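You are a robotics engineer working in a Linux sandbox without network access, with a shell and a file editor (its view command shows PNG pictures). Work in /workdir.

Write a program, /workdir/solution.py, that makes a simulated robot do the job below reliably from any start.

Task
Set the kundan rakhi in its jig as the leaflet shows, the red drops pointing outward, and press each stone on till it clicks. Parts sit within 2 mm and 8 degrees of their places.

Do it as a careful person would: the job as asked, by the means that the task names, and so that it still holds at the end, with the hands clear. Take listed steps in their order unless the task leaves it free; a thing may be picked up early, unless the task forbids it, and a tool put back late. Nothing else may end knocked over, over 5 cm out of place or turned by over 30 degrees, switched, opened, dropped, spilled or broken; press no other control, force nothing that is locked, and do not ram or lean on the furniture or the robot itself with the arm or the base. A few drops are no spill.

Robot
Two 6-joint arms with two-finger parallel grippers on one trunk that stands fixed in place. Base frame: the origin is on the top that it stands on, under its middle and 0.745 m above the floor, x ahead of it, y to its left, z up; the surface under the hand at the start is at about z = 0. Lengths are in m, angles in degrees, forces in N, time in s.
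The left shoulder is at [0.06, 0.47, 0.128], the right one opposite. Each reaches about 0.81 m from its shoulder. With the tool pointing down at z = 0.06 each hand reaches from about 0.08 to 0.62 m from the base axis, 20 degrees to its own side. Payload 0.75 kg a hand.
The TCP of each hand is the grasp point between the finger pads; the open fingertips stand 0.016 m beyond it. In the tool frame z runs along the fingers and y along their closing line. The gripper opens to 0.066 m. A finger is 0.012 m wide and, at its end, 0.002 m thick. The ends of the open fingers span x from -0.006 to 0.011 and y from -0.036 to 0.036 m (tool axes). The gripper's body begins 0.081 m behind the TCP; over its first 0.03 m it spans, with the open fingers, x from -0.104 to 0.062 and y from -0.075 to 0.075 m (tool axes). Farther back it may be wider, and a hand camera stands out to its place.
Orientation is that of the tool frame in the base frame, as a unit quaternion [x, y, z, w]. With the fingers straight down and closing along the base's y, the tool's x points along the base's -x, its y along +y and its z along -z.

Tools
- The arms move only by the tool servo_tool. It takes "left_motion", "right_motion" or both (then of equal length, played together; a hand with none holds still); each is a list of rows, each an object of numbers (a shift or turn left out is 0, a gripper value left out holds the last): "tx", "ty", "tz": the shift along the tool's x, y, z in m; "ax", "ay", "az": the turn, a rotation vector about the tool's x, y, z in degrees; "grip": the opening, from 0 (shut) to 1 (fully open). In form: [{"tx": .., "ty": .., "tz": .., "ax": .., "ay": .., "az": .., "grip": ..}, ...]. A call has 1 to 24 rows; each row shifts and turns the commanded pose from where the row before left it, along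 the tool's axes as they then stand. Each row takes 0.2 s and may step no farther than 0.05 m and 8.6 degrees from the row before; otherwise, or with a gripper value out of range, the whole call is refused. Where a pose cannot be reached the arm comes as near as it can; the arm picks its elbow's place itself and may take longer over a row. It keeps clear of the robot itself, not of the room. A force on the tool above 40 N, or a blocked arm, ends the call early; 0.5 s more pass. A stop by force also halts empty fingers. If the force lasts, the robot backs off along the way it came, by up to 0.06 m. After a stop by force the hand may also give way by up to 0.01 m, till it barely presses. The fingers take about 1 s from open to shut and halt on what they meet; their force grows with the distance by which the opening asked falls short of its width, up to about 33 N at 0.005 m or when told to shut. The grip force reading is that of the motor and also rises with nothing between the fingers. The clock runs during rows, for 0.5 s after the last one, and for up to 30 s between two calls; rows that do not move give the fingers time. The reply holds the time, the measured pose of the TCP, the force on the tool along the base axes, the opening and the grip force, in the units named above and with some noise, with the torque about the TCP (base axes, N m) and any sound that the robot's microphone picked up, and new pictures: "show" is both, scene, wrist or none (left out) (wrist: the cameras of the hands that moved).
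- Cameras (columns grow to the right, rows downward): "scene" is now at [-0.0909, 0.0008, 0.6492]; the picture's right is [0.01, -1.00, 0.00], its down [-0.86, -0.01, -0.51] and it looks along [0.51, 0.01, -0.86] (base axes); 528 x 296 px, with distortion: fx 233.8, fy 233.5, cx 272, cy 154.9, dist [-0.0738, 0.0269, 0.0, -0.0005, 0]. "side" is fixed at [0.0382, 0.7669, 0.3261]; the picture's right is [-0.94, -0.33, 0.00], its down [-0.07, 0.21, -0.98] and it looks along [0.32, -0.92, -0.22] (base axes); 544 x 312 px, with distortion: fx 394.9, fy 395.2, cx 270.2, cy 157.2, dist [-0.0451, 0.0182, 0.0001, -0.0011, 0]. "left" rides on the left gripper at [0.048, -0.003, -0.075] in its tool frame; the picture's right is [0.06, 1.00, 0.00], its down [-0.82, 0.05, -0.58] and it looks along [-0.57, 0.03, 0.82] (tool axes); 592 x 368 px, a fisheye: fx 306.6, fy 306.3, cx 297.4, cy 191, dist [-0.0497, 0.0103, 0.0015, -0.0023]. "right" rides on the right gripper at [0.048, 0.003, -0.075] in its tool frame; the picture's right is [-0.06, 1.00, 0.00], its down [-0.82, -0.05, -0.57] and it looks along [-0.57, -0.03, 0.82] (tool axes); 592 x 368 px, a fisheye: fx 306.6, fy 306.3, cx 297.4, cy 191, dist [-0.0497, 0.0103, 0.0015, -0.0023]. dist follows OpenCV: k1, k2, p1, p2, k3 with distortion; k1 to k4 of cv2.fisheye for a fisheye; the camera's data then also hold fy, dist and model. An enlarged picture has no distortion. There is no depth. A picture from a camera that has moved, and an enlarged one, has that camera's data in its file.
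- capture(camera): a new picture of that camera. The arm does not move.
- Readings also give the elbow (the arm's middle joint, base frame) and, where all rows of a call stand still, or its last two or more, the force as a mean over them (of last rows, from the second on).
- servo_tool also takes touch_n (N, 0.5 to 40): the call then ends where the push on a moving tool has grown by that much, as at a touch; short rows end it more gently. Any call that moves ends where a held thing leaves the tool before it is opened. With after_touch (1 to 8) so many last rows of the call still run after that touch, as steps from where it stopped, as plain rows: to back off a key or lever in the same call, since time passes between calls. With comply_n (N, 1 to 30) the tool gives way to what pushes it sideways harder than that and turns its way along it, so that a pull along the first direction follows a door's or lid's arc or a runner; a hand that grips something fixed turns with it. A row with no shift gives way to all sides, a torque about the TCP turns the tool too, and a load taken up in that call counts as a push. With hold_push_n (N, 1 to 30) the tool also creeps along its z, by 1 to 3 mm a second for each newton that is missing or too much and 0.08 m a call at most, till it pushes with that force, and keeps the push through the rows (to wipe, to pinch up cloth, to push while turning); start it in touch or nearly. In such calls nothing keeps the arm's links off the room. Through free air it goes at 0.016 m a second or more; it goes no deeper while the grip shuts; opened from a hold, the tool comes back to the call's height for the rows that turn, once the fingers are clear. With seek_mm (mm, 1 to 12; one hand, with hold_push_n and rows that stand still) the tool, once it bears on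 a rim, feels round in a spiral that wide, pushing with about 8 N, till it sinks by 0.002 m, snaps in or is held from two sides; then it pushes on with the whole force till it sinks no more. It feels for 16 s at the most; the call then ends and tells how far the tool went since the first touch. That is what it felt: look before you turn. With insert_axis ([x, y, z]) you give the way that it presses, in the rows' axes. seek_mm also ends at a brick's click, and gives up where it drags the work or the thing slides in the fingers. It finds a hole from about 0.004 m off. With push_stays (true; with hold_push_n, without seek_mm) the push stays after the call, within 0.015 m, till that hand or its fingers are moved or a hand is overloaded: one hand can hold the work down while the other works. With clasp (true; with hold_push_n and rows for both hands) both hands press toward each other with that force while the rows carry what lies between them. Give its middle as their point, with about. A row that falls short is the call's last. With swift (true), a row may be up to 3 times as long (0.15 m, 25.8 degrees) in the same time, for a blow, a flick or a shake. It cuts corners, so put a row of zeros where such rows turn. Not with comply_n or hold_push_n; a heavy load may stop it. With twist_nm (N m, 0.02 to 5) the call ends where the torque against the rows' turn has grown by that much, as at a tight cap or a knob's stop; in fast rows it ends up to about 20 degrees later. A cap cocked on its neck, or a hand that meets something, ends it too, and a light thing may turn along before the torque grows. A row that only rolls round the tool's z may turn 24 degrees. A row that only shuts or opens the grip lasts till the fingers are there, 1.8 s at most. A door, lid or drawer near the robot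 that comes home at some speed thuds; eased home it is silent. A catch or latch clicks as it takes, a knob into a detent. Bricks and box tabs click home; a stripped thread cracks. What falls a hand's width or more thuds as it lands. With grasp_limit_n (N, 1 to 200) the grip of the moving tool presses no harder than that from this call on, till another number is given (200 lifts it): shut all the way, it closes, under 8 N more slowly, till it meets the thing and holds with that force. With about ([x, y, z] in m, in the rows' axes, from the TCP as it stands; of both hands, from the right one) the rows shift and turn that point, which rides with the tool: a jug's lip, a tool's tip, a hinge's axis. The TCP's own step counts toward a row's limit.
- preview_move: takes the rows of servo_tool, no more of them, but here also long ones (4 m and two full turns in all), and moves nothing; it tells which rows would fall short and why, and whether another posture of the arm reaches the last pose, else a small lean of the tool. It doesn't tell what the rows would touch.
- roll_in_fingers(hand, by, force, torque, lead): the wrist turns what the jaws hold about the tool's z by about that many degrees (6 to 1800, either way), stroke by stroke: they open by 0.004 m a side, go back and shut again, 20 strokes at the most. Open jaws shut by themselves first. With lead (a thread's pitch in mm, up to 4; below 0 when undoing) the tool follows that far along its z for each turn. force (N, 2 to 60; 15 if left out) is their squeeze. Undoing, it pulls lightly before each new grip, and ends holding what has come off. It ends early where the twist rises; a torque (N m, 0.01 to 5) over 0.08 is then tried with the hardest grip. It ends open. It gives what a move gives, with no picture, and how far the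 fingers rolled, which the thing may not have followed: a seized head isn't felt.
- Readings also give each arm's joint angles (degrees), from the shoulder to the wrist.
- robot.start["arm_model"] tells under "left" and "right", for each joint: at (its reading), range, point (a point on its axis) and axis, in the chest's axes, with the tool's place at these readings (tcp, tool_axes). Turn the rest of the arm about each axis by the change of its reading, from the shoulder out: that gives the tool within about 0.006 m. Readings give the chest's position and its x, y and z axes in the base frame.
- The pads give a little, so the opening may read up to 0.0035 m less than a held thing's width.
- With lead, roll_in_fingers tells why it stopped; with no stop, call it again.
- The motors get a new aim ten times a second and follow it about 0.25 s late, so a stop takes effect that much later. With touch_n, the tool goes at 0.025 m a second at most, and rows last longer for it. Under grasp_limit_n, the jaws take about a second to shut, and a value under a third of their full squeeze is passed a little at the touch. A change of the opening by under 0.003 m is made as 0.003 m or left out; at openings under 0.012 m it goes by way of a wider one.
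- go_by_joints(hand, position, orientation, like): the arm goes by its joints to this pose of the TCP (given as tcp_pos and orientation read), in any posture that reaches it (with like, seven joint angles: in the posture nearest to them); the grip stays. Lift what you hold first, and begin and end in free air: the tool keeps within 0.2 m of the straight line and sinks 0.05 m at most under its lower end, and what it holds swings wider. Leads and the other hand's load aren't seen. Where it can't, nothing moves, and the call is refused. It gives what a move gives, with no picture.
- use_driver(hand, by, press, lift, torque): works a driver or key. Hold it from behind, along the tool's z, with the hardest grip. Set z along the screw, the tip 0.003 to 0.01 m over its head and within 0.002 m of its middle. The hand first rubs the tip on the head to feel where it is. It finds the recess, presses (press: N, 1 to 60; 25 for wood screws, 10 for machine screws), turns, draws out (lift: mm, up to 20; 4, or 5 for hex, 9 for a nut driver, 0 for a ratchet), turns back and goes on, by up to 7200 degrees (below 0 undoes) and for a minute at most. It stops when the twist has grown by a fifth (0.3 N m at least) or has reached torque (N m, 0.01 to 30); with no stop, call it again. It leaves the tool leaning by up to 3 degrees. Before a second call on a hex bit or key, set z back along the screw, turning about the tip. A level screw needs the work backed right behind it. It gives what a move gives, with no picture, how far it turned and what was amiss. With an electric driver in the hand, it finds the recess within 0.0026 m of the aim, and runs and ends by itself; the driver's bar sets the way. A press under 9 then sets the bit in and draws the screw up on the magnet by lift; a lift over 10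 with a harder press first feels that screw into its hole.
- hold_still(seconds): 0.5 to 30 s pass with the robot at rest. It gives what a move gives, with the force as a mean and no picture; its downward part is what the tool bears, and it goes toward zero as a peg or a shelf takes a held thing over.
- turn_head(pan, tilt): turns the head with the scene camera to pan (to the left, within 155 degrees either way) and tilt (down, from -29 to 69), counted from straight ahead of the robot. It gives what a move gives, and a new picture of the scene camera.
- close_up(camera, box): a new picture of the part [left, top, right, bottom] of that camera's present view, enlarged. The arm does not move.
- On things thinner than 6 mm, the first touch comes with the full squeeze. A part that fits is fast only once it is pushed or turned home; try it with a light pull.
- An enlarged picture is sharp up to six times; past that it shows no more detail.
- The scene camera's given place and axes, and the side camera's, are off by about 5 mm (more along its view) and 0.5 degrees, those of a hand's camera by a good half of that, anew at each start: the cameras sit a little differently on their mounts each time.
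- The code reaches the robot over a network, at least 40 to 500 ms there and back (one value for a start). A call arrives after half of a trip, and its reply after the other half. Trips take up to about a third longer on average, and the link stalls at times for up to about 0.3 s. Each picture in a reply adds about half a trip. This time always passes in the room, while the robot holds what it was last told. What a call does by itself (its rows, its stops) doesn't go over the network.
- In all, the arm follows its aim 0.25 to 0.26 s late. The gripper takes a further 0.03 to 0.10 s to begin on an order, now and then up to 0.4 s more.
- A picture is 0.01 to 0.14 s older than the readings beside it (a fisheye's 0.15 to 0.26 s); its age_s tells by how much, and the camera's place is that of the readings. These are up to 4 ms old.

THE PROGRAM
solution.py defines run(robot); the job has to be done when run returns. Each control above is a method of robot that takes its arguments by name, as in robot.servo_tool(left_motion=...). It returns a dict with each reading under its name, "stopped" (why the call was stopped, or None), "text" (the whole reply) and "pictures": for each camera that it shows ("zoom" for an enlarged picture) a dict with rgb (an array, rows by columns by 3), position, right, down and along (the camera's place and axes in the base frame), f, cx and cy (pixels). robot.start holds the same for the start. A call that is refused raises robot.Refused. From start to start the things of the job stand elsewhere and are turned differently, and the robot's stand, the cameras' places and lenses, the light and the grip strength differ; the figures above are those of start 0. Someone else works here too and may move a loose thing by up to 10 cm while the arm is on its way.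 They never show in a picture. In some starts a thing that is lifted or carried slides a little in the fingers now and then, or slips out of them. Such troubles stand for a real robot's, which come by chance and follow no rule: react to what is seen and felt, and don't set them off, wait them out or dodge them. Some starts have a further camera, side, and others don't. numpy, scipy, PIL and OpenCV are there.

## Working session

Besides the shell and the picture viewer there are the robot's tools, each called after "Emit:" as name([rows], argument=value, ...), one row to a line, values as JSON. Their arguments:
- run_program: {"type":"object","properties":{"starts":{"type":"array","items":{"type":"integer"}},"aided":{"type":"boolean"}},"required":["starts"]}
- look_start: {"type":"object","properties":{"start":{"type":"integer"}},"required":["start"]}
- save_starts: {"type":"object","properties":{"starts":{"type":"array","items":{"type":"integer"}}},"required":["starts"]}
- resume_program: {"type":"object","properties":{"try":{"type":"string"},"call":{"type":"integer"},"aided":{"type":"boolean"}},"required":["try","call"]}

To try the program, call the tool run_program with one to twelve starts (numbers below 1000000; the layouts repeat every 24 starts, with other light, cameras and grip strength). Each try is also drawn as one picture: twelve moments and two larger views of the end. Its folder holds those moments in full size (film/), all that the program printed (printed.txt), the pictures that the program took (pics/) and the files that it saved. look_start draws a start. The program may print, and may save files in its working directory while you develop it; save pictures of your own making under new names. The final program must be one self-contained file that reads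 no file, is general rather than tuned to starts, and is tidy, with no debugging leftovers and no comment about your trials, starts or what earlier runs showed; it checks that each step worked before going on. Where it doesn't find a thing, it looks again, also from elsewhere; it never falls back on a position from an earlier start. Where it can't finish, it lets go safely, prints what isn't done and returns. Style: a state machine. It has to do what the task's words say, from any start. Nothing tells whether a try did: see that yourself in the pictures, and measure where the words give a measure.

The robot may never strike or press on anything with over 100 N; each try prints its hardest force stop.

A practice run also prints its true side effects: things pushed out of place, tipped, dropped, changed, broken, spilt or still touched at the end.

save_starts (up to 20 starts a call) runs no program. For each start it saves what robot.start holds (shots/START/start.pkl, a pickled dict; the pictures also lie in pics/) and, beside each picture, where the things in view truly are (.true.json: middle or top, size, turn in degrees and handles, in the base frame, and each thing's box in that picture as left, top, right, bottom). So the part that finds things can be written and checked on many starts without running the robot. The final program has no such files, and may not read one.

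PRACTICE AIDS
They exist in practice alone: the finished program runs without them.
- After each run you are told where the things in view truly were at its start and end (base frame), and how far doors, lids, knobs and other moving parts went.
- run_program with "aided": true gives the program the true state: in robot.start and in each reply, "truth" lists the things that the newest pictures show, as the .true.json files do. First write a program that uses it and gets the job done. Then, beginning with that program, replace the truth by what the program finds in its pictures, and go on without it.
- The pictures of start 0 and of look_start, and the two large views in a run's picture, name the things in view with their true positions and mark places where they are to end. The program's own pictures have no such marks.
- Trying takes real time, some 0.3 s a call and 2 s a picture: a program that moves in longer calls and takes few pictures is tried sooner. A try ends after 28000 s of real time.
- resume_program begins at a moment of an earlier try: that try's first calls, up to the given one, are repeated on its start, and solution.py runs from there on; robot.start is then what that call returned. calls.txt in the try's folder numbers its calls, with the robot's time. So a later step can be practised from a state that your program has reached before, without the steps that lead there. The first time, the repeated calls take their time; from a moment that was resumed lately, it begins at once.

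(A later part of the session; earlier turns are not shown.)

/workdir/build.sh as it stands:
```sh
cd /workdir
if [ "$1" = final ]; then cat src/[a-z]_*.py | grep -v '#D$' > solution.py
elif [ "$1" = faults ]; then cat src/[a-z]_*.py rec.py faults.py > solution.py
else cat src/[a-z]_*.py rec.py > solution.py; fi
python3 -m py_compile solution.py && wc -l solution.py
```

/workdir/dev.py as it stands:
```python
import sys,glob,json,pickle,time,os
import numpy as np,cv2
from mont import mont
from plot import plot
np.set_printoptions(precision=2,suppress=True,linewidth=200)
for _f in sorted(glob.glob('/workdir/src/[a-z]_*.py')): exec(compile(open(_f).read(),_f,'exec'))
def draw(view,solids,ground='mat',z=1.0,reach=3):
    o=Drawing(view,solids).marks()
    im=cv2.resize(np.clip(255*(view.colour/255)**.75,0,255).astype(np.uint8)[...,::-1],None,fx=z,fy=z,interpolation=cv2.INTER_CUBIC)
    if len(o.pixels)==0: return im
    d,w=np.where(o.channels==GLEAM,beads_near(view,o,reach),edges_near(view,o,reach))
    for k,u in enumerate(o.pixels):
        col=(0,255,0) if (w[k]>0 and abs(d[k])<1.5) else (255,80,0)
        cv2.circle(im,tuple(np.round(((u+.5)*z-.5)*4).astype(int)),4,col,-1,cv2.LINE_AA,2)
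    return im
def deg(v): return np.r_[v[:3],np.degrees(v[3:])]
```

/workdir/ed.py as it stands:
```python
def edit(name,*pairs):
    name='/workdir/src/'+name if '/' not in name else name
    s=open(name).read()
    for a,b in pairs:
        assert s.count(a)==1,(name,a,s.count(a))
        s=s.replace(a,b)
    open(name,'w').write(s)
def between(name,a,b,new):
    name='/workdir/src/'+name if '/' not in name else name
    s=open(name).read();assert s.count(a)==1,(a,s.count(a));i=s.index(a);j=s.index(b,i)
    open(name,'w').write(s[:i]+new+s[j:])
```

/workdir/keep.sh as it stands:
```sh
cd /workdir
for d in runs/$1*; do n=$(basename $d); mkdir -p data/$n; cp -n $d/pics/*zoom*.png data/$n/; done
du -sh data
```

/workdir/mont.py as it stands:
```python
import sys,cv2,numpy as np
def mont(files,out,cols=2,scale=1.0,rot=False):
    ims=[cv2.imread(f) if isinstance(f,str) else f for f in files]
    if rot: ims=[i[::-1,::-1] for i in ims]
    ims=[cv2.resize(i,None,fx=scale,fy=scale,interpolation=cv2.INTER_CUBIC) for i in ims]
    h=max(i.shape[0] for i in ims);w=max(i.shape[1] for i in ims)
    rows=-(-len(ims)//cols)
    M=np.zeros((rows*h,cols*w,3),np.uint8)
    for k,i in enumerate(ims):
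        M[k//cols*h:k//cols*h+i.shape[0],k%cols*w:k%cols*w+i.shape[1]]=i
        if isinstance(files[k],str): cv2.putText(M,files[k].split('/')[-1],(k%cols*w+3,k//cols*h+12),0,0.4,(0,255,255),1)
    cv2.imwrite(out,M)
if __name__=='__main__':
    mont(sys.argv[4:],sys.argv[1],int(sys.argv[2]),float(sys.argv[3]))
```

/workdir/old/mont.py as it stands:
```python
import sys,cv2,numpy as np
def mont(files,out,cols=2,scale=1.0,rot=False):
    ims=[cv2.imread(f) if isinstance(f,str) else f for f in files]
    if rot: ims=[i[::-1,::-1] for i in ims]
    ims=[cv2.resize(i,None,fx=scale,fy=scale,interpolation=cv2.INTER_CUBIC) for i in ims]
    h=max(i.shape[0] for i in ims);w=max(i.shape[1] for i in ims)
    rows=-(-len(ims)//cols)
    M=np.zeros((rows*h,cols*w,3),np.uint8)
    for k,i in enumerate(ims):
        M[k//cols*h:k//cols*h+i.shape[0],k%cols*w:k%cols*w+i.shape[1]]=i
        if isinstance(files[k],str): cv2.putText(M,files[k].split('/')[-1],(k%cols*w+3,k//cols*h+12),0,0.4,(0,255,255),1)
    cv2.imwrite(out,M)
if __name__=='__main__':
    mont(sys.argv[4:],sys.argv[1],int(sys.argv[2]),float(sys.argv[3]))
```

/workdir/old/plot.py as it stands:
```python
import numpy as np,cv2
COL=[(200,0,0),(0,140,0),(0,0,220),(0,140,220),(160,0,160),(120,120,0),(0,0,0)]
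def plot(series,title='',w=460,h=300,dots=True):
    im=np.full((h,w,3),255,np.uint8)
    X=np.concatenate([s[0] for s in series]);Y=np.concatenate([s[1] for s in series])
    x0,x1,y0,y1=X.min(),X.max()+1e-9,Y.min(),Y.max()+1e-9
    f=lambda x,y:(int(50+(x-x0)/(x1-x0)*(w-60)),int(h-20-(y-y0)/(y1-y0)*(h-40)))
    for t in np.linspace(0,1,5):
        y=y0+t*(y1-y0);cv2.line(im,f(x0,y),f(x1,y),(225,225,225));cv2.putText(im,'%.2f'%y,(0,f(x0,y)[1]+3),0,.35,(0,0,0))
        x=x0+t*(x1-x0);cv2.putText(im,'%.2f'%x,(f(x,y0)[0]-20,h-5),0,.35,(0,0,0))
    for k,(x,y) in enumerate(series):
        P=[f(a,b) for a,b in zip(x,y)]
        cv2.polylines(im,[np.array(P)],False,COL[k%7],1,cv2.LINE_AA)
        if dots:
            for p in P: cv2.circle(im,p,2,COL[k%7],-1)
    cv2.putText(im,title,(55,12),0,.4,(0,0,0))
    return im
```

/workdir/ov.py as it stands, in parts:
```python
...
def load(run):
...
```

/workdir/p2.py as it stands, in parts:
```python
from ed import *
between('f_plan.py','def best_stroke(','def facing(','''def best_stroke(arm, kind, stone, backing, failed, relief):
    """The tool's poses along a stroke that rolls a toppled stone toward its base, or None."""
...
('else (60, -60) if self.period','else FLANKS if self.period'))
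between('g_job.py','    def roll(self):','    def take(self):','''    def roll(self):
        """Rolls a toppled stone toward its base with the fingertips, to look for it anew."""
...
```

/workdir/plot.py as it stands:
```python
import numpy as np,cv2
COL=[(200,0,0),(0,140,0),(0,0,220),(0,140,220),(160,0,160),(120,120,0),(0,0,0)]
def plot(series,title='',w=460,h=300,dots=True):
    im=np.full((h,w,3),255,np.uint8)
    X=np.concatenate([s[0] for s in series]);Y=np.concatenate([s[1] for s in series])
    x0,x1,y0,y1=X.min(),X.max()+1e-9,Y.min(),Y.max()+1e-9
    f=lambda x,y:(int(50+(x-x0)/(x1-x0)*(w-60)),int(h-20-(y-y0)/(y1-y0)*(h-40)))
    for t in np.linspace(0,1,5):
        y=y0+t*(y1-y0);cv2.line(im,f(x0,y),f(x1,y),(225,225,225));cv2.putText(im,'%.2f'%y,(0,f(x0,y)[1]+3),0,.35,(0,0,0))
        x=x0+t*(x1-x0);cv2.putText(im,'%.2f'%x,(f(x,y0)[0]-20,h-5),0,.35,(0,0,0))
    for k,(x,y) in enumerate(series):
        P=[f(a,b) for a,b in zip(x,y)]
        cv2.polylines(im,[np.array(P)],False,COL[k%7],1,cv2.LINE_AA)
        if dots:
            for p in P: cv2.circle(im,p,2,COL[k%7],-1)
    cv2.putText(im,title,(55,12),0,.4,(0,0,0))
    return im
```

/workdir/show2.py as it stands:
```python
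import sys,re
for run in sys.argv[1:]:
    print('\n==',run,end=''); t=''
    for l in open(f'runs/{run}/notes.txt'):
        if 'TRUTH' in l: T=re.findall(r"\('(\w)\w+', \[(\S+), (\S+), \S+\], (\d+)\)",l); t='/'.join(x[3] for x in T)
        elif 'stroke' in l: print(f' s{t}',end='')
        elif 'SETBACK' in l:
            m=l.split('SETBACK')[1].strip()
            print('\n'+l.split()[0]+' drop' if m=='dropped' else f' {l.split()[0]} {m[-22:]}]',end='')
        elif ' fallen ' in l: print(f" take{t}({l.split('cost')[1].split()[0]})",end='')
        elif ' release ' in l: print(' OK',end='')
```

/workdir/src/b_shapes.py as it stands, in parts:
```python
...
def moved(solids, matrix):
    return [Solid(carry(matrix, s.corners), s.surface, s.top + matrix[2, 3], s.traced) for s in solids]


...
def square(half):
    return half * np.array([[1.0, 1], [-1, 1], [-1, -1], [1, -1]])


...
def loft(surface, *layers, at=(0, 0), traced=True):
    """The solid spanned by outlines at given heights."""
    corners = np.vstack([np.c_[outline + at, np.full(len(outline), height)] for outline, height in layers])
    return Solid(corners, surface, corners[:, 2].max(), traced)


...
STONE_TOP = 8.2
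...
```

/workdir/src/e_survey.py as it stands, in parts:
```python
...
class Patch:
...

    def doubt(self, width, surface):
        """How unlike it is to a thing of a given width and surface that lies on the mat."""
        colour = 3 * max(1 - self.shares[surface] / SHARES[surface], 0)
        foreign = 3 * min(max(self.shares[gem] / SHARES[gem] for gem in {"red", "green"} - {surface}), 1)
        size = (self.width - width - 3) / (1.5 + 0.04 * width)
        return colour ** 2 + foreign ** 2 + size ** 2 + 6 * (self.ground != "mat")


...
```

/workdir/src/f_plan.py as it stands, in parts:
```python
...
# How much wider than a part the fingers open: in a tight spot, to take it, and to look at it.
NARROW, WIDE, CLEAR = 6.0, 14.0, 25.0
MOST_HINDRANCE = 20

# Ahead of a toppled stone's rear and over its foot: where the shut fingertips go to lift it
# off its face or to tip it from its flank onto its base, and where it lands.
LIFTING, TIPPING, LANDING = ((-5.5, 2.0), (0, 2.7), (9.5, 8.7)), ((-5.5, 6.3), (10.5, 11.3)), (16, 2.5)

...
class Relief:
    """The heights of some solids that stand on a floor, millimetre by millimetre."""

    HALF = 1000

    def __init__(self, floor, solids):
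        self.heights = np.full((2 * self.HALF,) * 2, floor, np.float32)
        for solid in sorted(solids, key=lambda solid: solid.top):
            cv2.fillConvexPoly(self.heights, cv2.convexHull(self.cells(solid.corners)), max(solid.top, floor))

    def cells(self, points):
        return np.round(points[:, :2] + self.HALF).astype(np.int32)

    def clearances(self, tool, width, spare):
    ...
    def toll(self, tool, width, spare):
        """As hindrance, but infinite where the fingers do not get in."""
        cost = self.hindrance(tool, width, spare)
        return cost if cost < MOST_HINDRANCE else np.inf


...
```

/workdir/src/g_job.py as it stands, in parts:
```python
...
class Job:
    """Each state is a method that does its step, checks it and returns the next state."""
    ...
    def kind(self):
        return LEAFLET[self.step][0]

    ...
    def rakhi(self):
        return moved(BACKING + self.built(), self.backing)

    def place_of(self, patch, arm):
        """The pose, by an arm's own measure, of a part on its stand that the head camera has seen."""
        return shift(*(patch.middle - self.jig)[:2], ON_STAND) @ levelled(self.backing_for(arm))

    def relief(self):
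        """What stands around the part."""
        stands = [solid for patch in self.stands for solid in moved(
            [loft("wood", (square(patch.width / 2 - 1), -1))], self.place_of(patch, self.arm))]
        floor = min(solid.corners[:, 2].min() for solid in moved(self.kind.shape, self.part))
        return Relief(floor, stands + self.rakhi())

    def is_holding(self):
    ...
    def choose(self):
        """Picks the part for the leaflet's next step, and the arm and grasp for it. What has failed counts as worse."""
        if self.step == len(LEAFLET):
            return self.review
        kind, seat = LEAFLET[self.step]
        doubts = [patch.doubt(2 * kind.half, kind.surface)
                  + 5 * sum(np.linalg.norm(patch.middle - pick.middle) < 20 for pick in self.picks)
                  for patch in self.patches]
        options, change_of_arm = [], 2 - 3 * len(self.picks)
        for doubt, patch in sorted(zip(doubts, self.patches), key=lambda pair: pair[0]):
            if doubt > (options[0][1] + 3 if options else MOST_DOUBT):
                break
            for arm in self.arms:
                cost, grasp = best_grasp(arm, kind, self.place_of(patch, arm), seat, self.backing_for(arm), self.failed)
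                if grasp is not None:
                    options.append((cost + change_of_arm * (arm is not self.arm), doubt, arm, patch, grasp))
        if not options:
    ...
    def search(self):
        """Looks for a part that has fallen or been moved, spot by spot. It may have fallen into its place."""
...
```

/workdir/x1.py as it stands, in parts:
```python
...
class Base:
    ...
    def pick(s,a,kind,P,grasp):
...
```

```bash
cd /workdir && cat > x19.py <<'E'
from dev import *
import io
class U(pickle.Unpickler):
    def persistent_load(s,n): return None if n=='robot' else globals()[n]
for run,call,at in (('045_start4',720,(404,-164)),('045_start4',809,(404,-164)),('045_start3',494,(383,5))):
    S=pickle.load(open(f'runs/{run}/states.pkl','rb'))
    b=[s for s in S if s[0]==call][0][2]
    job=Job.__new__(Job); job.__dict__.update(U(io.BytesIO(b)).load())
    print(run,call,len(job.patches),len(job.stands))
    for p in job.patches:
        new=min(np.linalg.norm(p.middle-q.middle) for q in job.stands)
        if new>8 or p.doubt(10.4,'green')<18: print('  ',p.middle[:2],round(p.width,1),{k:round(v,2) for k,v in p.shares.items()},p.ground,round(p.doubt(10.4,'green'),1),'new',round(new),'<<<' if np.hypot(*(p.middle[:2]-at))<25 else '')
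E
python3 x19.py | sed 's/np.float64//g' | cut -c1-170; python3 mont.py /tmp/m.png 2 0.9 runs/045_start4/pics/91[6-9]_zoom.png
```

```text
045_start4 720 29 28
   [ 307.01 -359.59] 9.0 {'wood': (0.78), 'gold': (0.1), 'white': (0.0), 'red': (0.0), 'green': (0.0)} mat 14.3 new 5 
   [ 309.65 -322.33] 11.8 {'wood': (0.31), 'gold': (0.26), 'white': (0.3), 'red': (0.0), 'green': (0.0)} mat 9.7 new 0 
   [ 263.51 -320.09] 9.0 {'wood': (0.79), 'gold': (0.11), 'white': (0.0), 'red': (0.0), 'green': (0.0)} mat 14.3 new 4 
   [ 388.84 -292.37] 16.2 {'wood': (0.17), 'gold': (0.32), 'white': (0.42), 'red': (0.0), 'green': (0.0)} table 17.1 new 0 
   [ 350.01 -280.59] 9.0 {'wood': (0.86), 'gold': (0.05), 'white': (0.0), 'red': (0.0), 'green': (0.0)} mat 14.3 new 5 
   [ 263.98 -241.69] 9.0 {'wood': (0.78), 'gold': (0.13), 'white': (0.0), 'red': (0.0), 'green': (0.0)} mat 14.3 new 4 
   [ 350.15 -241.44] 9.0 {'wood': (0.51), 'gold': (0.29), 'white': (0.01), 'red': (0.0), 'green': (0.0)} mat 14.3 new 5 
   [ 246.88 -134.04] 102.1 {'wood': (0.06), 'gold': (0.18), 'white': (0.0), 'red': (0.66), 'green': (0.01)} mat 2157.6 new 111 
045_start4 809 25 28
   [ 307.64 -357.51] 9.0 {'wood': (0.76), 'gold': (0.1), 'white': (0.04), 'red': (0.0), 'green': (0.0)} mat 14.3 new 6 
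   [ 310.29 -320.87] 11.8 {'wood': (0.26), 'gold': (0.32), 'white': (0.29), 'red': (0.0), 'green': (0.0)} mat 9.7 new 2 
   [ 263.64 -317.51] 9.0 {'wood': (0.66), 'gold': (0.19), 'white': (0.01), 'red': (0.0), 'green': (0.0)} mat 14.3 new 6 
   [ 388.23 -291.42] 14.2 {'wood': (0.16), 'gold': (0.39), 'white': (0.39), 'red': (0.0), 'green': (0.0)} table 15.2 new 1 
   [ 351.6  -279.11] 9.0 {'wood': (0.83), 'gold': (0.09), 'white': (0.04), 'red': (0.0), 'green': (0.0)} mat 14.3 new 5 
   [ 265.14 -240.01] 7.8 {'wood': (0.84), 'gold': (0.11), 'white': (0.0), 'red': (0.0), 'green': (0.0)} mat 17.6 new 4 
   [ 350.6  -239.11] 7.8 {'wood': (0.49), 'gold': (0.38), 'white': (0.0), 'red': (0.0), 'green': (0.0)} mat 17.6 new 6 
   [ 247.08 -131.47] 102.1 {'wood': (0.05), 'gold': (0.21), 'white': (0.0), 'red': (0.66), 'green': (0.01)} mat 2157.5 new 114 
   [ 570.53 -139.89] 69.3 {'wood': (0.0), 'gold': (0.0), 'white': (0.0), 'red': (0.54), 'green': (0.0)} table 875.2 new 83 
   [563.99 -25.43] 66.1 {'wood': (0.0), 'gold': (0.04), 'white': (0.0), 'red': (0.51), 'green': (0.0)} table 780.9 new 10 
   [387.38  29.14] 15.4 {'wood': (0.52), 'gold': (0.04), 'white': (0.36), 'red': (0.0), 'green': (0.0)} table 16.1 new 66 
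   [548.45  56.58] 24.2 {'wood': (0.0), 'gold': (0.0), 'white': (0.0), 'red': (0.46), 'green': (0.0)} table 55.8 new 38 
045_start3 494 22 19
   [ 239.85 -200.07] 9.0 {'wood': (0.0), 'gold': (0.34), 'white': (0.0), 'red': (0.0), 'green': (0.0)} table 20.3 new 85 
   [ 361.34 -167.02] 11.0 {'wood': (0.06), 'gold': (0.43), 'white': (0.0), 'red': (0.0), 'green': (0.31)} mat 1.6 new 1 
   [ 361.05 -127.17] 11.0 {'wood': (0.2), 'gold': (0.28), 'white': (0.34), 'red': (0.0), 'green': (0.0)} mat 10.6 new 1 
   [ 313.86 -126.44] 7.8 {'wood': (0.6), 'gold': (0.21), 'white': (0.0), 'red': (0.0), 'green': (0.0)} mat 17.6 new 3 
   [404.96 -87.57] 11.0 {'wood': (0.12), 'gold': (0.36), 'white': (0.02), 'red': (0.0), 'green': (0.28)} mat 1.6 new 2 
   [357.75 -87.07] 7.8 {'wood': (0.58), 'gold': (0.21), 'white': (0.0), 'red': (0.0), 'green': (0.0)} mat 17.6 new 4 
   [313.75 -47.57] 7.8 {'wood': (0.63), 'gold': (0.2), 'white': (0.0), 'red': (0.0), 'green': (0.0)} mat 17.6 new 3 
   [378.57   3.07] 11.4 {'wood': (0.0), 'gold': (0.76), 'white': (0.0), 'red': (0.0), 'green': (0.0)} mat 10.1 new 56 <<<
   [296.09  60.56] 101.7 {'wood': (0.06), 'gold': (0.17), 'white': (0.0), 'red': (0.68), 'green': (0.01)} mat 2139.5 new 109 
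   [444.29 205.18] 11.0 {'wood': (0.0), 'gold': (0.0), 'white': (1.0), 'red': (0.0), 'green': (0.0)} table 16.6 new 2 
```

View /tmp/m.png

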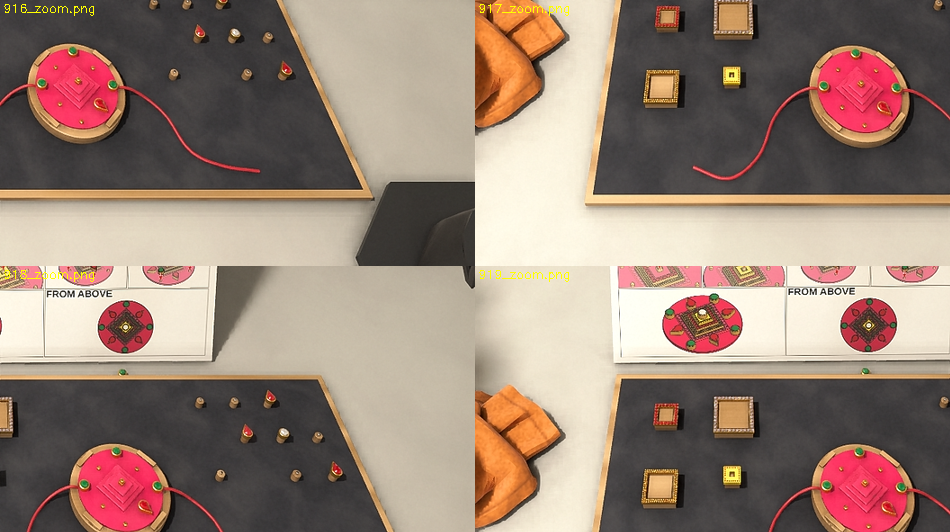

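```bash
cd /workdir && python3 x17.py 045_start6:108 045_start6:249 045_start6:257 045_start3:554 045_start3:580 045_start5:388 045_start5:562 | cut -c1-620; python3 - <<'E'
import glob,re,collections
for pat in ('041','043','045'):
    c=collections.Counter()
    for f in glob.glob(f'runs/{pat}*/notes.txt'):
        fallen=False
        for l in open(f):
            if ' locate ' in l or ' bring ' in l: fallen=False
            if ' fallen ' in l: fallen='take'
            if re.search(r'\] roll \d',l): fallen='roll'
            if 'settled' in l and fallen: c[fallen,l.split()[3]]+=1
    print(pat,sorted(c.items()))
E
```

```text
045_start6:108 take part [  6.72 -64.02 -16.46] lean 4
12:(3.6,-65.0,2.0)+3 6:(6.0,-64.2,-5.8)+5 1:(6.1,-64.5,-6.5)+14 6:(5.1,-65.5,-5.9)+4 1:(5.6,-65.1,-7.4)+9 6:(6.3,-64.2,-5.4)+4 1:(6.1,-64.8,-7.1)+9 6:(5.0,-66.0,-5.5)+3 1:(5.5,-65.9,-8.0)+5 1:(5.5,-65.9,-8.1)+10 6:(4.9,-64.9,-4.5)+4 1:(5.3,-65.3,-7.0)+5 1:(5.7,-65.7,-8.1)+9 6:(5.4,-65.1,-6.1)+3 1:(6.1,-65.1,-7.3)+8 6:(5.3,-64.8,-5.9)+4 1:(5.6,-64.8,-6.9)+10 stretch 502 tilt 12
045_start6:249 take part [  10.54 -211.11  -16.32] lean 0
12:(8.2,-212.6,-1.6)+3 6:(9.5,-210.1,-7.5)+6 1:(10.1,-208.9,-9.2)+7 1:(9.6,-208.3,-10.8)+10 6:(8.7,-211.0,-6.6)+5 1:(9.1,-209.2,-10.1)+9 6:(10.9,-209.1,-7.4)+5 1:(10.6,-208.2,-9.5)+8 6:(10.5,-209.9,-6.3)+5 1:(10.2,-208.3,-9.1)+8 6:(10.1,-209.5,-7.9)+7 1:(9.7,-208.6,-9.7)+9 1:(9.8,-207.9,-10.9)+13 6:(8.6,-210.4,-8.0)+6 1:(8.8,-209.0,-9.7)+9 6:(10.4,-209.0,-7.5)+5 1:(10.6,-208.1,-9.6)+8 stretch 358 tilt 1
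045_start6:257 take part [  11.17 -211.28  -16.5 ] lean 0
4:(10.9,-211.6,-1.3)+4 6:(10.0,-208.9,-7.5)+9 stretch 357 tilt 0
045_start3:554 roll part [ 67.99 -39.43  -6.94] lean 180
24:(68.7,-53.2,45.2)-2 6:(67.3,-51.3,12.5)+1 4:(66.8,-51.6,10.1)+1 5:(69.2,-49.4,-5.0)+10 stretch 582 tilt 1
045_start3:580 roll part [ 67.58 -39.11  -6.86] lean 180
14:(70.8,-49.4,9.7)+3 4:(70.6,-49.8,7.7)-2 7:(71.2,-48.0,-4.9)+4 1:(71.8,-47.7,-4.8)+6 1:(73.1,-47.5,-4.7)+8 7:(71.8,-49.2,-4.8)+5 1:(74.1,-48.5,-4.8)+5 1:(73.7,-48.8,-4.9)+9 7:(73.1,-47.1,1.0)+2 1:(73.0,-48.1,-4.8)+6 1:(72.9,-48.1,-4.8)+9 7:(73.0,-47.8,-2.8)-0 1:(73.3,-47.8,-4.9)+9 7:(71.8,-48.3,-4.7)-2 1:(72.0,-47.8,-5.0)+8 7:(72.9,-48.7,-4.9)+6 1:(73.2,-48.5,-4.9)+9 7:(71.7,-48.9,-3.8)+2 1:(72.4,-48.3,-5.0)+9 stretch 589 tilt 1
045_start5:388 roll part [ 25.51 -50.1   -9.94] lean 89
24:(12.0,-58.2,44.1)-0 13:(10.8,-56.1,12.5)+3 4:(10.2,-55.7,11.4)+3 6:(11.3,-53.6,-3.8)+7 1:(11.4,-53.6,-4.0)+15 6:(11.7,-53.6,-4.0)+10 stretch 444 tilt 10
045_start5:562 roll part [ 29.94 -56.37  -8.72] lean 89
19:(15.1,-53.2,12.7)+4 4:(14.8,-53.3,12.5)+3 5:(16.1,-53.4,-3.8)+9 stretch 440 tilt 10
041 [(('roll', '1'), 33), (('roll', '1.3'), 7), (('roll', '1.6'), 1), (('roll', '2.5'), 1), (('take', '1'), 9), (('take', '1.3'), 7), (('take', '1.6'), 5), (('take', '2'), 3), (('take', '2.5'), 1), (('take', '3'), 1)]
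043 [(('roll', '1'), 50), (('roll', '1.3'), 9), (('roll', '1.6'), 1), (('roll', '2'), 1), (('take', '1'), 5), (('take', '1.6'), 1)]
045 [(('roll', '1'), 58), (('roll', '1.3'), 11), (('roll', '2'), 4), (('take', '1'), 13), (('take', '1.3'), 6), (('take', '1.6'), 5), (('take', '2'), 1), (('take', '2.5'), 2), (('take', '3'), 1)]
```

```bash
cd /workdir && python3 - <<'E'
from ed import *
edit('f_plan.py',
("((-5.5, 6.3), (10.5, 11.3))","((-5.5, 5.8), (10.5, 9.6))"),
("""NARROW, WIDE, CLEAR = 6.0, 14.0, 25.0
MOST_HINDRANCE = 20
""","""NARROW, WIDE, CLEAR = 6.0, 14.0, 25.0
"""),
("""    HALF = 1000
""","""    HALF = 1000
    MOST_HINDRANCE = 20
"""),
("cost < MOST_HINDRANCE","cost < self.MOST_HINDRANCE"))
edit('e_survey.py',
("""    def doubt(self, width, surface):""","""    def count_near(self, patches, distance):
        return sum(np.linalg.norm(patch.middle - self.middle) < distance for patch in patches)

    def doubt(self, width, surface):"""))
edit('g_job.py',
("""        \"\"\"What stands around the part.\"\"\"
        stands = [solid for patch in self.stands for solid in moved(
            [loft("wood", (square(patch.width / 2 - 1), -1))], self.place_of(patch, self.arm))]
        floor = min(solid.corners[:, 2].min() for solid in moved(self.kind.shape, self.part))
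        return Relief(floor, stands + self.rakhi())
""","""        \"\"\"What stands around the part: the rakhi and the stands, with the parts that are still on them.\"\"\"
        solids = self.rakhi()
        for stand in self.stands:
            top = STONE_TOP if stand.count_near(self.patches, 8) else -1
            solids += moved([loft("wood", (square(stand.width / 2 - 1), top))], self.place_of(stand, self.arm))
        return Relief(min(solid.corners[:, 2].min() for solid in moved(self.kind.shape, self.part)), solids)
"""),
("""        doubts = [patch.doubt(2 * kind.half, kind.surface)
                  + 5 * sum(np.linalg.norm(patch.middle - pick.middle) < 20 for pick in self.picks)
                  for patch in self.patches]
""","""        doubts = [patch.doubt(2 * kind.half, kind.surface) + 5 * patch.count_near(self.picks, 20)
                  for patch in self.patches]
"""))
E
cat faults.py; grep -n "def relief" -A9 src/g_job.py
```

```text
FAULT_KINDS = ['lift', 'way', 'way', 'way', 'near', 'near', 'seat', 'seat', 'moved']
def _inject():
    original = Job.bring
    def bring(job):
        if not hasattr(job, 'fault_plan'):
            rng = np.random.default_rng(int(abs(sum(job.robot.start['left_tcp_pos'])) * 1e4))
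            job.fault_plan = {s: (FAULT_KINDS[rng.integers(len(FAULT_KINDS))], rng.random(), rng.integers(1e6)) for s in range(13)}
        what, r, seed = job.fault_plan.pop(job.step, (None, 0, 0))
        arm, kind = job.arm, job.kind
        if what is None: return original(job)
        job.robot.say('FAULT', what, round(r, 2))
        print('FAULT', job.step + 1, what, round(r, 2))
        arm.go(shift(z=12) @ arm.tool)
        if what == 'moved':
            rng = np.random.default_rng(seed); home = job.part; here = home[:2, 3] - job.backing[:2, 3] + job.jig[:2]
            for _ in range(2000):
                d = rng.uniform(-100, 100, 2); at = here + d
                if 30 < np.hypot(*d) < 100 and abs(at[0] - job.jig[0]) < 75 - kind.half and abs(at[1] - job.jig[1]) < 190 - kind.half and all(np.hypot(*p.middle[:2] - at) > p.width * .6 + 1.4 * kind.half + 12 for p in job.stands + job.patches):
                    goal = shift(*d, ON_MAT - ON_STAND + 1.5) @ home @ inverse(job.held)
                    if strain(arm, goal, job.backing) < 6: break
            else: return original(job)
            job.robot.say('FAULT moved by', d)
            job.travel(shift(z=14) @ goal); arm.settle(goal, FINGERTIP, aside=3, height=1.0); job.let_go()
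            job.part = home
            return job.locate
        _, job.seat = best_seat(arm, kind, LEAFLET[job.step][1], inverse(job.held), job.backing)
        if what == 'seat': job.reach(shift(*np.random.default_rng(seed).uniform(-4, 4, 2)) @ job.over_seat(kind.hover + 12 * r))
        if what in ('way', 'near'):
            a, b = raised(arm.tool), raised(job.over_seat(kind.hover + 12))
            if what == 'near': r = 1 - r * (40 + kind.half) / np.linalg.norm((b - a)[:2, 3])
            arm.go(a, shift(*(b - a)[:3, 3] * r) @ a)
        arm.grip(2 * kind.half + 4); arm.grip(0)
        return original(job)
    Job.bring = bring
_inject()

def _skip_flipped():
    original = Job.search
    def search(job):
        n = len(job.robot.log); kind = job.kind
        state = original(job)
        key = {'white stone': 'round stone', 'green stone': 'round stone', 'red drop stone': 'drop stone'}.get(kind.name, kind.name)
        known = job.__dict__.setdefault('flipped', [])
        for l in job.robot.log[n:]:
            for t in l[2].get('truth') or []:
                if t['name'] == key and not kind.is_stone and l is job.robot.log[-1]: job.robot.say('TRUTH', t['centre'], t.get('tilt'))
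                if state.__name__ == 'search' and t['name'] == key and t.get('tilt', 0) > 60 and all(np.linalg.norm(np.array(t['centre']) - k) > 0.004 for k in known):
                    known.append(np.array(t['centre'])); print('FLIPPED', job.step + 1); job.robot.say('FLIPPED')
                    job.begin(job.step + 1); return job.choose
        return state
    Job.search = search
_skip_flipped()
84:    def relief(self):
85-        """What stands around the part: the rakhi and the stands, with the parts that are still on them."""
86-        solids = self.rakhi()
87-        for stand in self.stands:
88-            top = STONE_TOP if stand.count_near(self.patches, 8) else -1
89-            solids += moved([loft("wood", (square(stand.width / 2 - 1), top))], self.place_of(stand, self.arm))
90-        return Relief(min(solid.corners[:, 2].min() for solid in moved(self.kind.shape, self.part)), solids)
91-
92-    def is_holding(self):
93-        return self.held is not None and abs(self.arm.width + 1.2 - 2 * self.kind.half) < 2
```

```bash
cd /workdir && sed -i "s/state.__name__ == 'search' and t\['name'\] == key and/state.__name__ == 'search' and not kind.is_stone and t['name'] == key and/" faults.py && sh build.sh faults && rm -rf old/src_046 && cp -r src old/src_046; df -h /workdir | tail -1
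```

```text
1827 solution.py
/dev/vda        252G  9.2G   73G  12% /
```

Emit:
run_program(starts=[8,9,10,11], aided=true)

```text
start 8: the program ran to its end; ended at 2126 s after 1233 calls; force stops 0; side effects: none; picture: runs/046_start8/film.png
truly, at the start (base frame, m): crystal border middle [0.435, -0.005, 0.023], turned -90.0 degrees; ball chain border middle [0.353, 0.07, 0.023], turned -90.0 degrees; ruby border middle [0.435, 0.07, 0.023], turned -90.0 degrees; centre tile middle [0.365, -0.003, 0.022], turned -90.0 degrees; drop stone middle [0.458, -0.325, 0.024], turned 0.0 degrees; drop stone middle [0.414, -0.285, 0.024], turned 0.0 degrees; drop stone middle [0.37, -0.365, 0.024], turned 0.0 degrees; round stone middle [0.455, -0.285, 0.024], turned -90.0 degrees; round stone middle [0.411, -0.365, 0.024], turned -90.0 degrees; round stone middle [0.367, -0.245, 0.024], turned -90.0 degrees; round stone middle [0.367, -0.325, 0.024], turned -90.0 degrees; round stone middle [0.411, -0.325, 0.024], turned -90.0 degrees; orange t-shirt middle [0.371, 0.305, 0.032], its own corners (two of the hem, then the upper outer ends) [[0.292, 0.3, 0.001], [0.364, 0.308, 0.001], [0.42, 0.206, 0.001], [0.316, 0.381, 0.001]], the middle of its top edge [0.455, 0.282, 0.005], 20% lying open; rakhi tie middle [0.308, -0.237, 0.014]; rakhi backing middle [0.348, -0.135, 0.034], turned -90.0 degrees; rakhi board middle [0.373, -0.135, 0.014], turned -90.0 degrees
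truly, at the end (base frame, m): crystal border middle [0.349, -0.135, 0.03], turned -48.0 degrees; ball chain border middle [0.349, -0.135, 0.033], turned -138.0 degrees; ruby border middle [0.349, -0.136, 0.036], turned 43.0 degrees; centre tile middle [0.349, -0.136, 0.038], turned -137.0 degrees; drop stone middle [0.327, -0.156, 0.031], turned -137.0 degrees; drop stone middle [0.37, -0.158, 0.031], turned -47.0 degrees; drop stone middle [0.328, -0.113, 0.031], turned 133.0 degrees; drop stone middle [0.372, -0.114, 0.031], turned 44.0 degrees; round stone middle [0.312, -0.134, 0.031], turned 43.0 degrees; round stone middle [0.348, -0.173, 0.031], turned -47.0 degrees; round stone middle [0.386, -0.137, 0.031], turned -92.0 degrees; round stone middle [0.351, -0.098, 0.031], turned -91.0 degrees; round stone middle [0.349, -0.135, 0.044], turned -48.0 degrees; orange t-shirt middle [0.371, 0.305, 0.032], its own corners (two of the hem, then the upper outer ends) [[0.292, 0.3, 0.001], [0.364, 0.308, 0.001], [0.42, 0.206, 0.001], [0.316, 0.381, 0.001]], the middle of its top edge [0.455, 0.282, 0.005], 20% lying open; rakhi tie middle [0.308, -0.238, 0.014]; rakhi backing middle [0.349, -0.135, 0.034], turned -92.0 degrees
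FAULT 1 seat 0.05
Step 1: the crystal border has slipped out of the fingers
FAULT 2 way 0.43
Step 2: the ball chain border has slipped out of the fingers
FAULT 3 seat 0.54
Step 3: the ruby border has slipped out of the fingers
FAULT 4 near 0.25
Step 4: the centre tile has slipped out of the fingers
FAULT 5 seat 0.67
Step 5: the white stone has slipped out of the fingers
Step 5: something is in the hand's way
Step 5: something is in the hand's way
FAULT 6 lift 0.38
Step 6: the red drop stone has slipped out of the fingers
FAULT 7 moved 0.62
Step 7: the red drop stone is not on its stand
FAULT 8 seat 0.34
Step 8: the red drop stone is not seen in the fingers
Step 8: the red drop stone is not seen in the fingers
Step 8: the red drop stone is not seen in the fingers
Step 8: the red drop stone is not seen in the fingers
FAULT 9 near 0.37
Step 9: the red drop stone has slipped out of the fingers
FAULT 10 near 0.8
Step 10: the green stone has slipped out of the fingers
FAULT 11 way 0.15
Step 11: the green stone has slipped out of the fingers
FAULT 12 way 0.12
Step 12: the green stone has slipped out of the fingers
FAULT 13 near 0.31
Step 13: the green stone has slipped out of the fingers
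Step 13: something is in the hand's way
Step 13: the hand does not get to its place

start 9: the program ran to its end; ended at 1295 s after 589 calls; force stops 0; side effects: none; picture: runs/046_start9/film.png
truly, at the start (base frame, m): crystal border middle [0.385, 0.145, 0.023], turned -90.0 degrees; ball chain border middle [0.303, 0.22, 0.023], turned -90.0 degrees; ruby border middle [0.385, 0.22, 0.023], turned -90.0 degrees; centre tile middle [0.315, 0.147, 0.022], turned -90.0 degrees; drop stone middle [0.408, -0.095, 0.024], turned 0.0 degrees; drop stone middle [0.408, -0.175, 0.024], turned 0.0 degrees; drop stone middle [0.364, -0.135, 0.024], turned 0.0 degrees; drop stone middle [0.32, -0.215, 0.024], turned 0.0 degrees; round stone middle [0.405, -0.135, 0.024], turned -90.0 degrees; round stone middle [0.361, -0.215, 0.024], turned -90.0 degrees; round stone middle [0.317, -0.095, 0.024], turned -90.0 degrees; round stone middle [0.317, -0.175, 0.024], turned -90.0 degrees; round stone middle [0.361, -0.175, 0.024], turned -90.0 degrees; rakhi backing middle [0.298, 0.015, 0.034], turned -90.0 degrees; rakhi tie middle [0.255, 0.119, 0.014]; rakhi board middle [0.323, 0.015, 0.014], turned -90.0 degrees
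truly, at the end (base frame, m): crystal border middle [0.297, 0.016, 0.03], turned -134.0 degrees; ball chain border middle [0.298, 0.015, 0.033], turned -44.0 degrees; ruby border middle [0.297, 0.015, 0.036], turned -43.0 degrees; centre tile middle [0.312, 0.094, 0.012], turned 179.0 degrees; drop stone middle [0.408, -0.095, 0.024], turned 0.0 degrees; drop stone middle [0.345, -0.024, 0.014], turned 1.0 degrees; drop stone middle [0.364, -0.135, 0.024], turned 0.0 degrees; drop stone middle [0.32, -0.215, 0.024], turned 0.0 degrees; round stone middle [0.405, -0.135, 0.024], turned -90.0 degrees; round stone middle [0.361, -0.215, 0.024], turned -90.0 degrees; round stone middle [0.317, -0.095, 0.024], turned -90.0 degrees; round stone middle [0.317, -0.175, 0.024], turned -90.0 degrees; round stone middle [0.298, 0.015, 0.044], turned 136.0 degrees; orange t-shirt middle [0.321, 0.454, 0.032], its own corners (two of the hem, then the upper outer ends) [[0.242, 0.45, 0.001], [0.314, 0.458, 0.001], [0.37, 0.356, 0.001], [0.266, 0.531, 0.001]], the middle of its top edge [0.405, 0.432, 0.005], 20% lying open; rakhi tie middle [0.255, 0.119, 0.014]
FAULT 1 near 0.99
Step 1: the crystal border has slipped out of the fingers
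FAULT 2 way 0.47
Step 2: the ball chain border has slipped out of the fingers
FAULT 3 way 0.69
Step 3: the ruby border has slipped out of the fingers
FAULT 4 way 0.69
Step 4: the centre tile has slipped out of the fingers
FLIPPED 4
FAULT 5 lift 0.49
Step 5: the white stone has slipped out of the fingers
FAULT 6 way 0.69
Step 6: the red drop stone has slipped out of the fingers
Step 6: something is in the hand's way
Step 6: something is in the hand's way
Step 6: something is in the hand's way
Step 6: something is in the hand's way
Step 6: something is in the hand's way
Step 6: something is in the hand's way
Step 6: something is in the hand's way
Step 6: the hand does not get to its place
Step 6: something is in the hand's way
Step 6: something is in the hand's way
Step 6: something is in the hand's way
Not done: red drop stone, red drop stone, red drop stone, red drop stone, green stone, green stone, green stone, green stone

start 10: the program ran to its end; ended at 1381 s after 794 calls; force stops 0; side effects: none; picture: runs/046_start10/film.png
truly, at the start (base frame, m): crystal border middle [0.435, 0.145, 0.023], turned -90.0 degrees; ball chain border middle [0.353, 0.22, 0.023], turned -90.0 degrees; ruby border middle [0.435, 0.22, 0.023], turned -90.0 degrees; centre tile middle [0.365, 0.147, 0.022], turned -90.0 degrees; drop stone middle [0.458, -0.095, 0.024], turned 0.0 degrees; drop stone middle [0.458, -0.175, 0.024], turned 0.0 degrees; drop stone middle [0.414, -0.135, 0.024], turned 0.0 degrees; drop stone middle [0.37, -0.215, 0.024], turned 0.0 degrees; round stone middle [0.455, -0.135, 0.024], turned -90.0 degrees; round stone middle [0.411, -0.215, 0.024], turned -90.0 degrees; round stone middle [0.367, -0.095, 0.024], turned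 -90.0 degrees; round stone middle [0.367, -0.175, 0.024], turned -90.0 degrees; round stone middle [0.411, -0.175, 0.024], turned -90.0 degrees; rakhi tie middle [0.305, 0.119, 0.014]; rakhi backing middle [0.348, 0.015, 0.034], turned -90.0 degrees; rakhi board middle [0.373, 0.015, 0.014], turned -90.0 degrees
truly, at the end (base frame, m): crystal border middle [0.349, 0.014, 0.03], turned -49.0 degrees; ball chain border middle [0.348, 0.014, 0.033], turned -49.0 degrees; ruby border middle [0.348, 0.014, 0.036], turned -139.0 degrees; centre tile middle [0.348, 0.015, 0.038], turned -139.0 degrees; drop stone middle [0.328, 0.038, 0.031], turned 131.0 degrees; drop stone middle [0.372, 0.034, 0.031], turned 42.0 degrees; drop stone middle [0.406, -0.127, 0.014], turned 1.0 degrees; drop stone middle [0.369, -0.009, 0.031], turned -49.0 degrees; round stone middle [0.456, -0.135, 0.024], turned -90.0 degrees; round stone middle [0.412, -0.215, 0.024], turned -90.0 degrees; round stone middle [0.368, -0.095, 0.024], turned -90.0 degrees; round stone middle [0.368, -0.175, 0.024], turned -90.0 degrees; round stone middle [0.348, 0.014, 0.044], turned -50.0 degrees; orange t-shirt middle [0.371, 0.454, 0.032], its own corners (two of the hem, then the upper outer ends) [[0.292, 0.45, 0.001], [0.364, 0.458, 0.001], [0.42, 0.356, 0.001], [0.316, 0.531, 0.001]], the middle of its top edge [0.455, 0.432, 0.005], 20% lying open; rakhi tie middle [0.307, 0.118, 0.014]
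FAULT 1 way 0.37
Step 1: the crystal border has slipped out of the fingers
FAULT 2 near 0.17
Step 2: the ball chain border has slipped out of the fingers
FAULT 3 moved 0.23
FAULT 4 near 0.22
Step 4: the centre tile has slipped out of the fingers
FAULT 5 moved 0.52
Step 5: the white stone is not on its stand
FAULT 6 lift 0.66
Step 6: the red drop stone has slipped out of the fingers
FAULT 7 seat 0.23
FAULT 8 moved 0.27
Step 8: the red drop stone is not on its stand
FAULT 9 way 0.06
Step 9: the red drop stone has slipped out of the fingers
Step 9: something is in the hand's way
Step 9: something is in the hand's way
Step 9: something is in the hand's way
Step 9: something is in the hand's way
Step 9: something is in the hand's way
Step 9: the hand does not get to its place
Step 9: the hand does not get to its place
Step 9: the hand does not get to its place
Step 9: something is in the hand's way
Step 9: something is in the hand's way
Step 9: something is in the hand's way
Not done: red drop stone, green stone, green stone, green stone, green stone

start 11: the program ran to its end; ended at 2115 s after 1024 calls; force stops 0; side effects: none; picture: runs/046_start11/film.png
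truly, at the start (base frame, m): crystal border middle [0.435, 0.095, 0.023], turned -90.0 degrees; ball chain border middle [0.353, 0.17, 0.023], turned -90.0 degrees; ruby border middle [0.435, 0.17, 0.023], turned -90.0 degrees; centre tile middle [0.365, 0.097, 0.022], turned -90.0 degrees; drop stone middle [0.458, -0.145, 0.024], turned 0.0 degrees; drop stone middle [0.458, -0.225, 0.024], turned 0.0 degrees; drop stone middle [0.414, -0.185, 0.024], turned 0.0 degrees; drop stone middle [0.37, -0.265, 0.024], turned 0.0 degrees; round stone middle [0.455, -0.185, 0.024], turned -90.0 degrees; round stone middle [0.411, -0.265, 0.024], turned -90.0 degrees; round stone middle [0.367, -0.145, 0.024], turned -90.0 degrees; round stone middle [0.367, -0.225, 0.024], turned -90.0 degrees; round stone middle [0.411, -0.225, 0.024], turned -90.0 degrees; rakhi backing middle [0.348, -0.035, 0.034], turned -90.0 degrees; rakhi tie middle [0.305, 0.069, 0.014]; rakhi board middle [0.373, -0.035, 0.014], turned -90.0 degrees
truly, at the end (base frame, m): crystal border middle [0.348, -0.035, 0.03], turned -138.0 degrees; ball chain border middle [0.348, -0.035, 0.033], turned -138.0 degrees; ruby border middle [0.348, -0.035, 0.036], turned -138.0 degrees; centre tile middle [0.387, 0.016, 0.012], turned 11.0 degrees; drop stone middle [0.325, -0.055, 0.031], turned -138.0 degrees; drop stone middle [0.371, -0.014, 0.031], turned 42.0 degrees; drop stone middle [0.327, -0.012, 0.031], turned 133.0 degrees; drop stone middle [0.368, -0.058, 0.031], turned -46.0 degrees; round stone middle [0.311, -0.033, 0.031], turned -138.0 degrees; round stone middle [0.346, -0.072, 0.031], turned -3.0 degrees; round stone middle [0.35, 0.002, 0.031], turned -48.0 degrees; round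 stone middle [0.385, -0.037, 0.031], turned 86.0 degrees; round stone middle [0.348, -0.035, 0.044], turned -49.0 degrees; orange t-shirt middle [0.371, 0.404, 0.032], its own corners (two of the hem, then the upper outer ends) [[0.292, 0.4, 0.001], [0.364, 0.408, 0.001], [0.42, 0.306, 0.001], [0.316, 0.481, 0.001]], the middle of its top edge [0.455, 0.382, 0.005], 20% lying open; rakhi tie middle [0.306, -0.138, 0.014]
FAULT 1 near 0.74
Step 1: the crystal border has slipped out of the fingers
FAULT 2 way 0.32
Step 2: the ball chain border has slipped out of the fingers
FAULT 3 way 0.44
Step 3: the ruby border has slipped out of the fingers
FAULT 4 near 0.41
Step 4: the centre tile has slipped out of the fingers
FLIPPED 4
FAULT 5 moved 0.44
Step 5: the white stone is not on its stand
Step 5: the white stone does not get down to its stud
FAULT 6 near 0.98
Step 6: the red drop stone has slipped out of the fingers
FAULT 7 near 0.41
Step 7: the red drop stone has slipped out of the fingers
FAULT 8 lift 0.68
Step 8: the red drop stone has slipped out of the fingers
FAULT 9 way 0.67
Step 9: the red drop stone has slipped out of the fingers
FAULT 10 near 0.54
Step 10: the green stone has slipped out of the fingers
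FAULT 11 seat 0.69
Step 11: the green stone has slipped out of the fingers
FAULT 12 seat 0.75
Step 12: the green stone has slipped out of the fingers
FAULT 13 moved 0.23
Step 13: the green stone is not on its stand
Not done: the centre tile of step 4 is not seen in its place
```

```bash
cd /workdir; sh keep.sh 046; python3 show2.py 046_start8 046_start9 046_start10 046_start11 | sed 's/ped out of the fingers/SLIP/g; s/g is in the hand.s way/WAY/g; s/s not get to its place/NOPLACE/g'; echo; for r in 046_start9 046_start10; do python3 x17.py $(grep "hand's way" runs/$r/notes.txt | head -5 | sed "s/^\[\([0-9]*\).*/$r:\1/") | cut -c1-300; done
```

```text
3.1G	data

== 046_start8 [53 SLIP] take(0.0) OK [109 SLIP] take(0.0) OK [177 SLIP] take(0.0) OK [229 SLIP] take(0.6) OK [282 SLIP] s [308 WAY] s [342 WAY] s s take(0.0) OK [433 SLIP] s take(2.9) OK [526 ne is not on its stand] take(1.1) OK [624 ot seen in the fingers] [628 ot seen in the fingers] [632 ot seen in the fingers] [636 ot seen in the fingers] take(0.1) OK [691 SLIP] take(0.1) OK [745 SLIP] s s s s take(0.1) OK [910 SLIP] s take(0.0) OK [1006 SLIP] take(0.0) OK [1090 SLIP] s s s s take(0.0) [1156 WAY] take(0.1) [1178 NOPLACE] take(0.1) OK
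== 046_start9 [57 SLIP] take(0.0) OK [123 SLIP] take(0.1) OK [198 SLIP] take(0.0) OK [254 SLIP] [315 SLIP] s s s take(0.0) OK [440 SLIP] take(9.5) [468 WAY] take(12.0) [478 WAY] take(14.5) [489 WAY] take(13.5) [502 WAY] take(16.3) [512 WAY] take(17.9) [521 WAY] take(16.4) [531 WAY] take(14.3) [557 NOPLACE] take(17.8) [567 WAY] take(18.1) [577 WAY] take(19.3) [587 WAY]
== 046_start10 [53 SLIP] take(0.0) OK [107 SLIP] take(0.0) OK OK [214 SLIP] take(0.0) OK [306 ne is not on its stand] take(1.0) OK [368 SLIP] s s take(5.6) OK OK [560 ne is not on its stand] take(3.4) OK [618 SLIP] take(12.8) [658 WAY] take(13.4) [667 WAY] take(15.8) [676 WAY] take(16.4) [685 WAY] take(17.1) [694 WAY] take(17.1) [716 NOPLACE] take(18.8) [738 NOPLACE] take(19.3) [761 NOPLACE] take(19.4) [769 WAY] take(20.0) [780 WAY] take(20.0) [793 WAY]
== 046_start11 [55 SLIP] take(0.6) OK [105 SLIP] take(1.2) OK [183 SLIP] take(1.2) OK [256 SLIP] [318 ne is not on its stand] take(0.0) [387 t get down to its stud] OK [423 SLIP] take(0.2) OK [483 SLIP] s s s take(0.2) OK [581 SLIP] take(0.1) OK [662 SLIP] s s take(0.1) OK [769 SLIP] take(0.5) OK [835 SLIP] take(0.3) OK [897 SLIP] take(0.0) OK [963 ne is not on its stand] take(0.0) OK
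046_start9:468 take part [ 45.32 -38.76 -17.  ] lean 0
4:(49.2,-41.8,-2.3)+2 6:(46.5,-37.5,0.2)+17 stretch 538 tilt 0
046_start9:478 take part [ 45.3  -38.82 -16.74] lean 0
24:(47.6,-39.6,43.3)+2 9:(46.1,-39.7,0.2)+6 6:(48.4,-35.9,-0.1)+17 stretch 543 tilt 4
046_start9:489 take part [ 45.24 -38.75 -16.5 ] lean 0
24:(46.7,-39.0,42.9)-1 9:(46.9,-38.8,0.8)+3 6:(47.8,-36.6,-0.1)+16 stretch 544 tilt 4
046_start9:502 take part [ 45.29 -38.75 -16.67] lean 0
24:(45.0,-40.8,42.0)-0 8:(46.3,-40.1,1.0)+4 6:(48.9,-38.3,-2.3)+8 1:(49.4,-37.7,-2.4)+14 6:(49.2,-37.8,-2.5)+14 stretch 518 tilt 9
046_start9:512 take part [ 45.31 -38.8  -16.86] lean 0
4:(47.3,-39.2,-1.3)+5 6:(47.3,-37.6,-3.5)+11 stretch 539 tilt 0
046_start10:658 take part [  55.4 -141.3  -16.7] lean 0
24:(54.7,-142.6,40.2)-0 7:(54.4,-141.2,2.0)+4 6:(56.1,-140.7,-4.7)+3 1:(56.4,-140.9,-7.0)+7 6:(57.0,-141.5,-6.8)+6 1:(57.0,-141.3,-6.8)+11 6:(58.1,-139.4,-4.4)+12 stretch 498 tilt 0
046_start10:667 take part [  55.56 -141.36  -16.85] lean 0
4:(55.4,-140.9,-1.3)+3 6:(57.0,-140.4,-4.4)+11 stretch 502 tilt 0
046_start10:676 take part [  55.63 -141.34  -16.96] lean 0
24:(56.9,-143.2,38.4)-2 8:(56.8,-141.8,0.3)+3 6:(58.3,-141.2,-4.4)+11 stretch 497 tilt 0
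046_start10:685 take part [  55.69 -141.38  -16.73] lean 0
4:(57.2,-142.2,-0.8)+4 6:(57.9,-141.2,-4.7)+14 stretch 502 tilt 0
046_start10:694 take part [  55.45 -141.62  -16.88] lean 0
24:(58.4,-141.9,42.0)-1 9:(56.3,-141.9,1.2)+3 6:(58.6,-139.2,-3.6)+13 stretch 530 tilt 12
```

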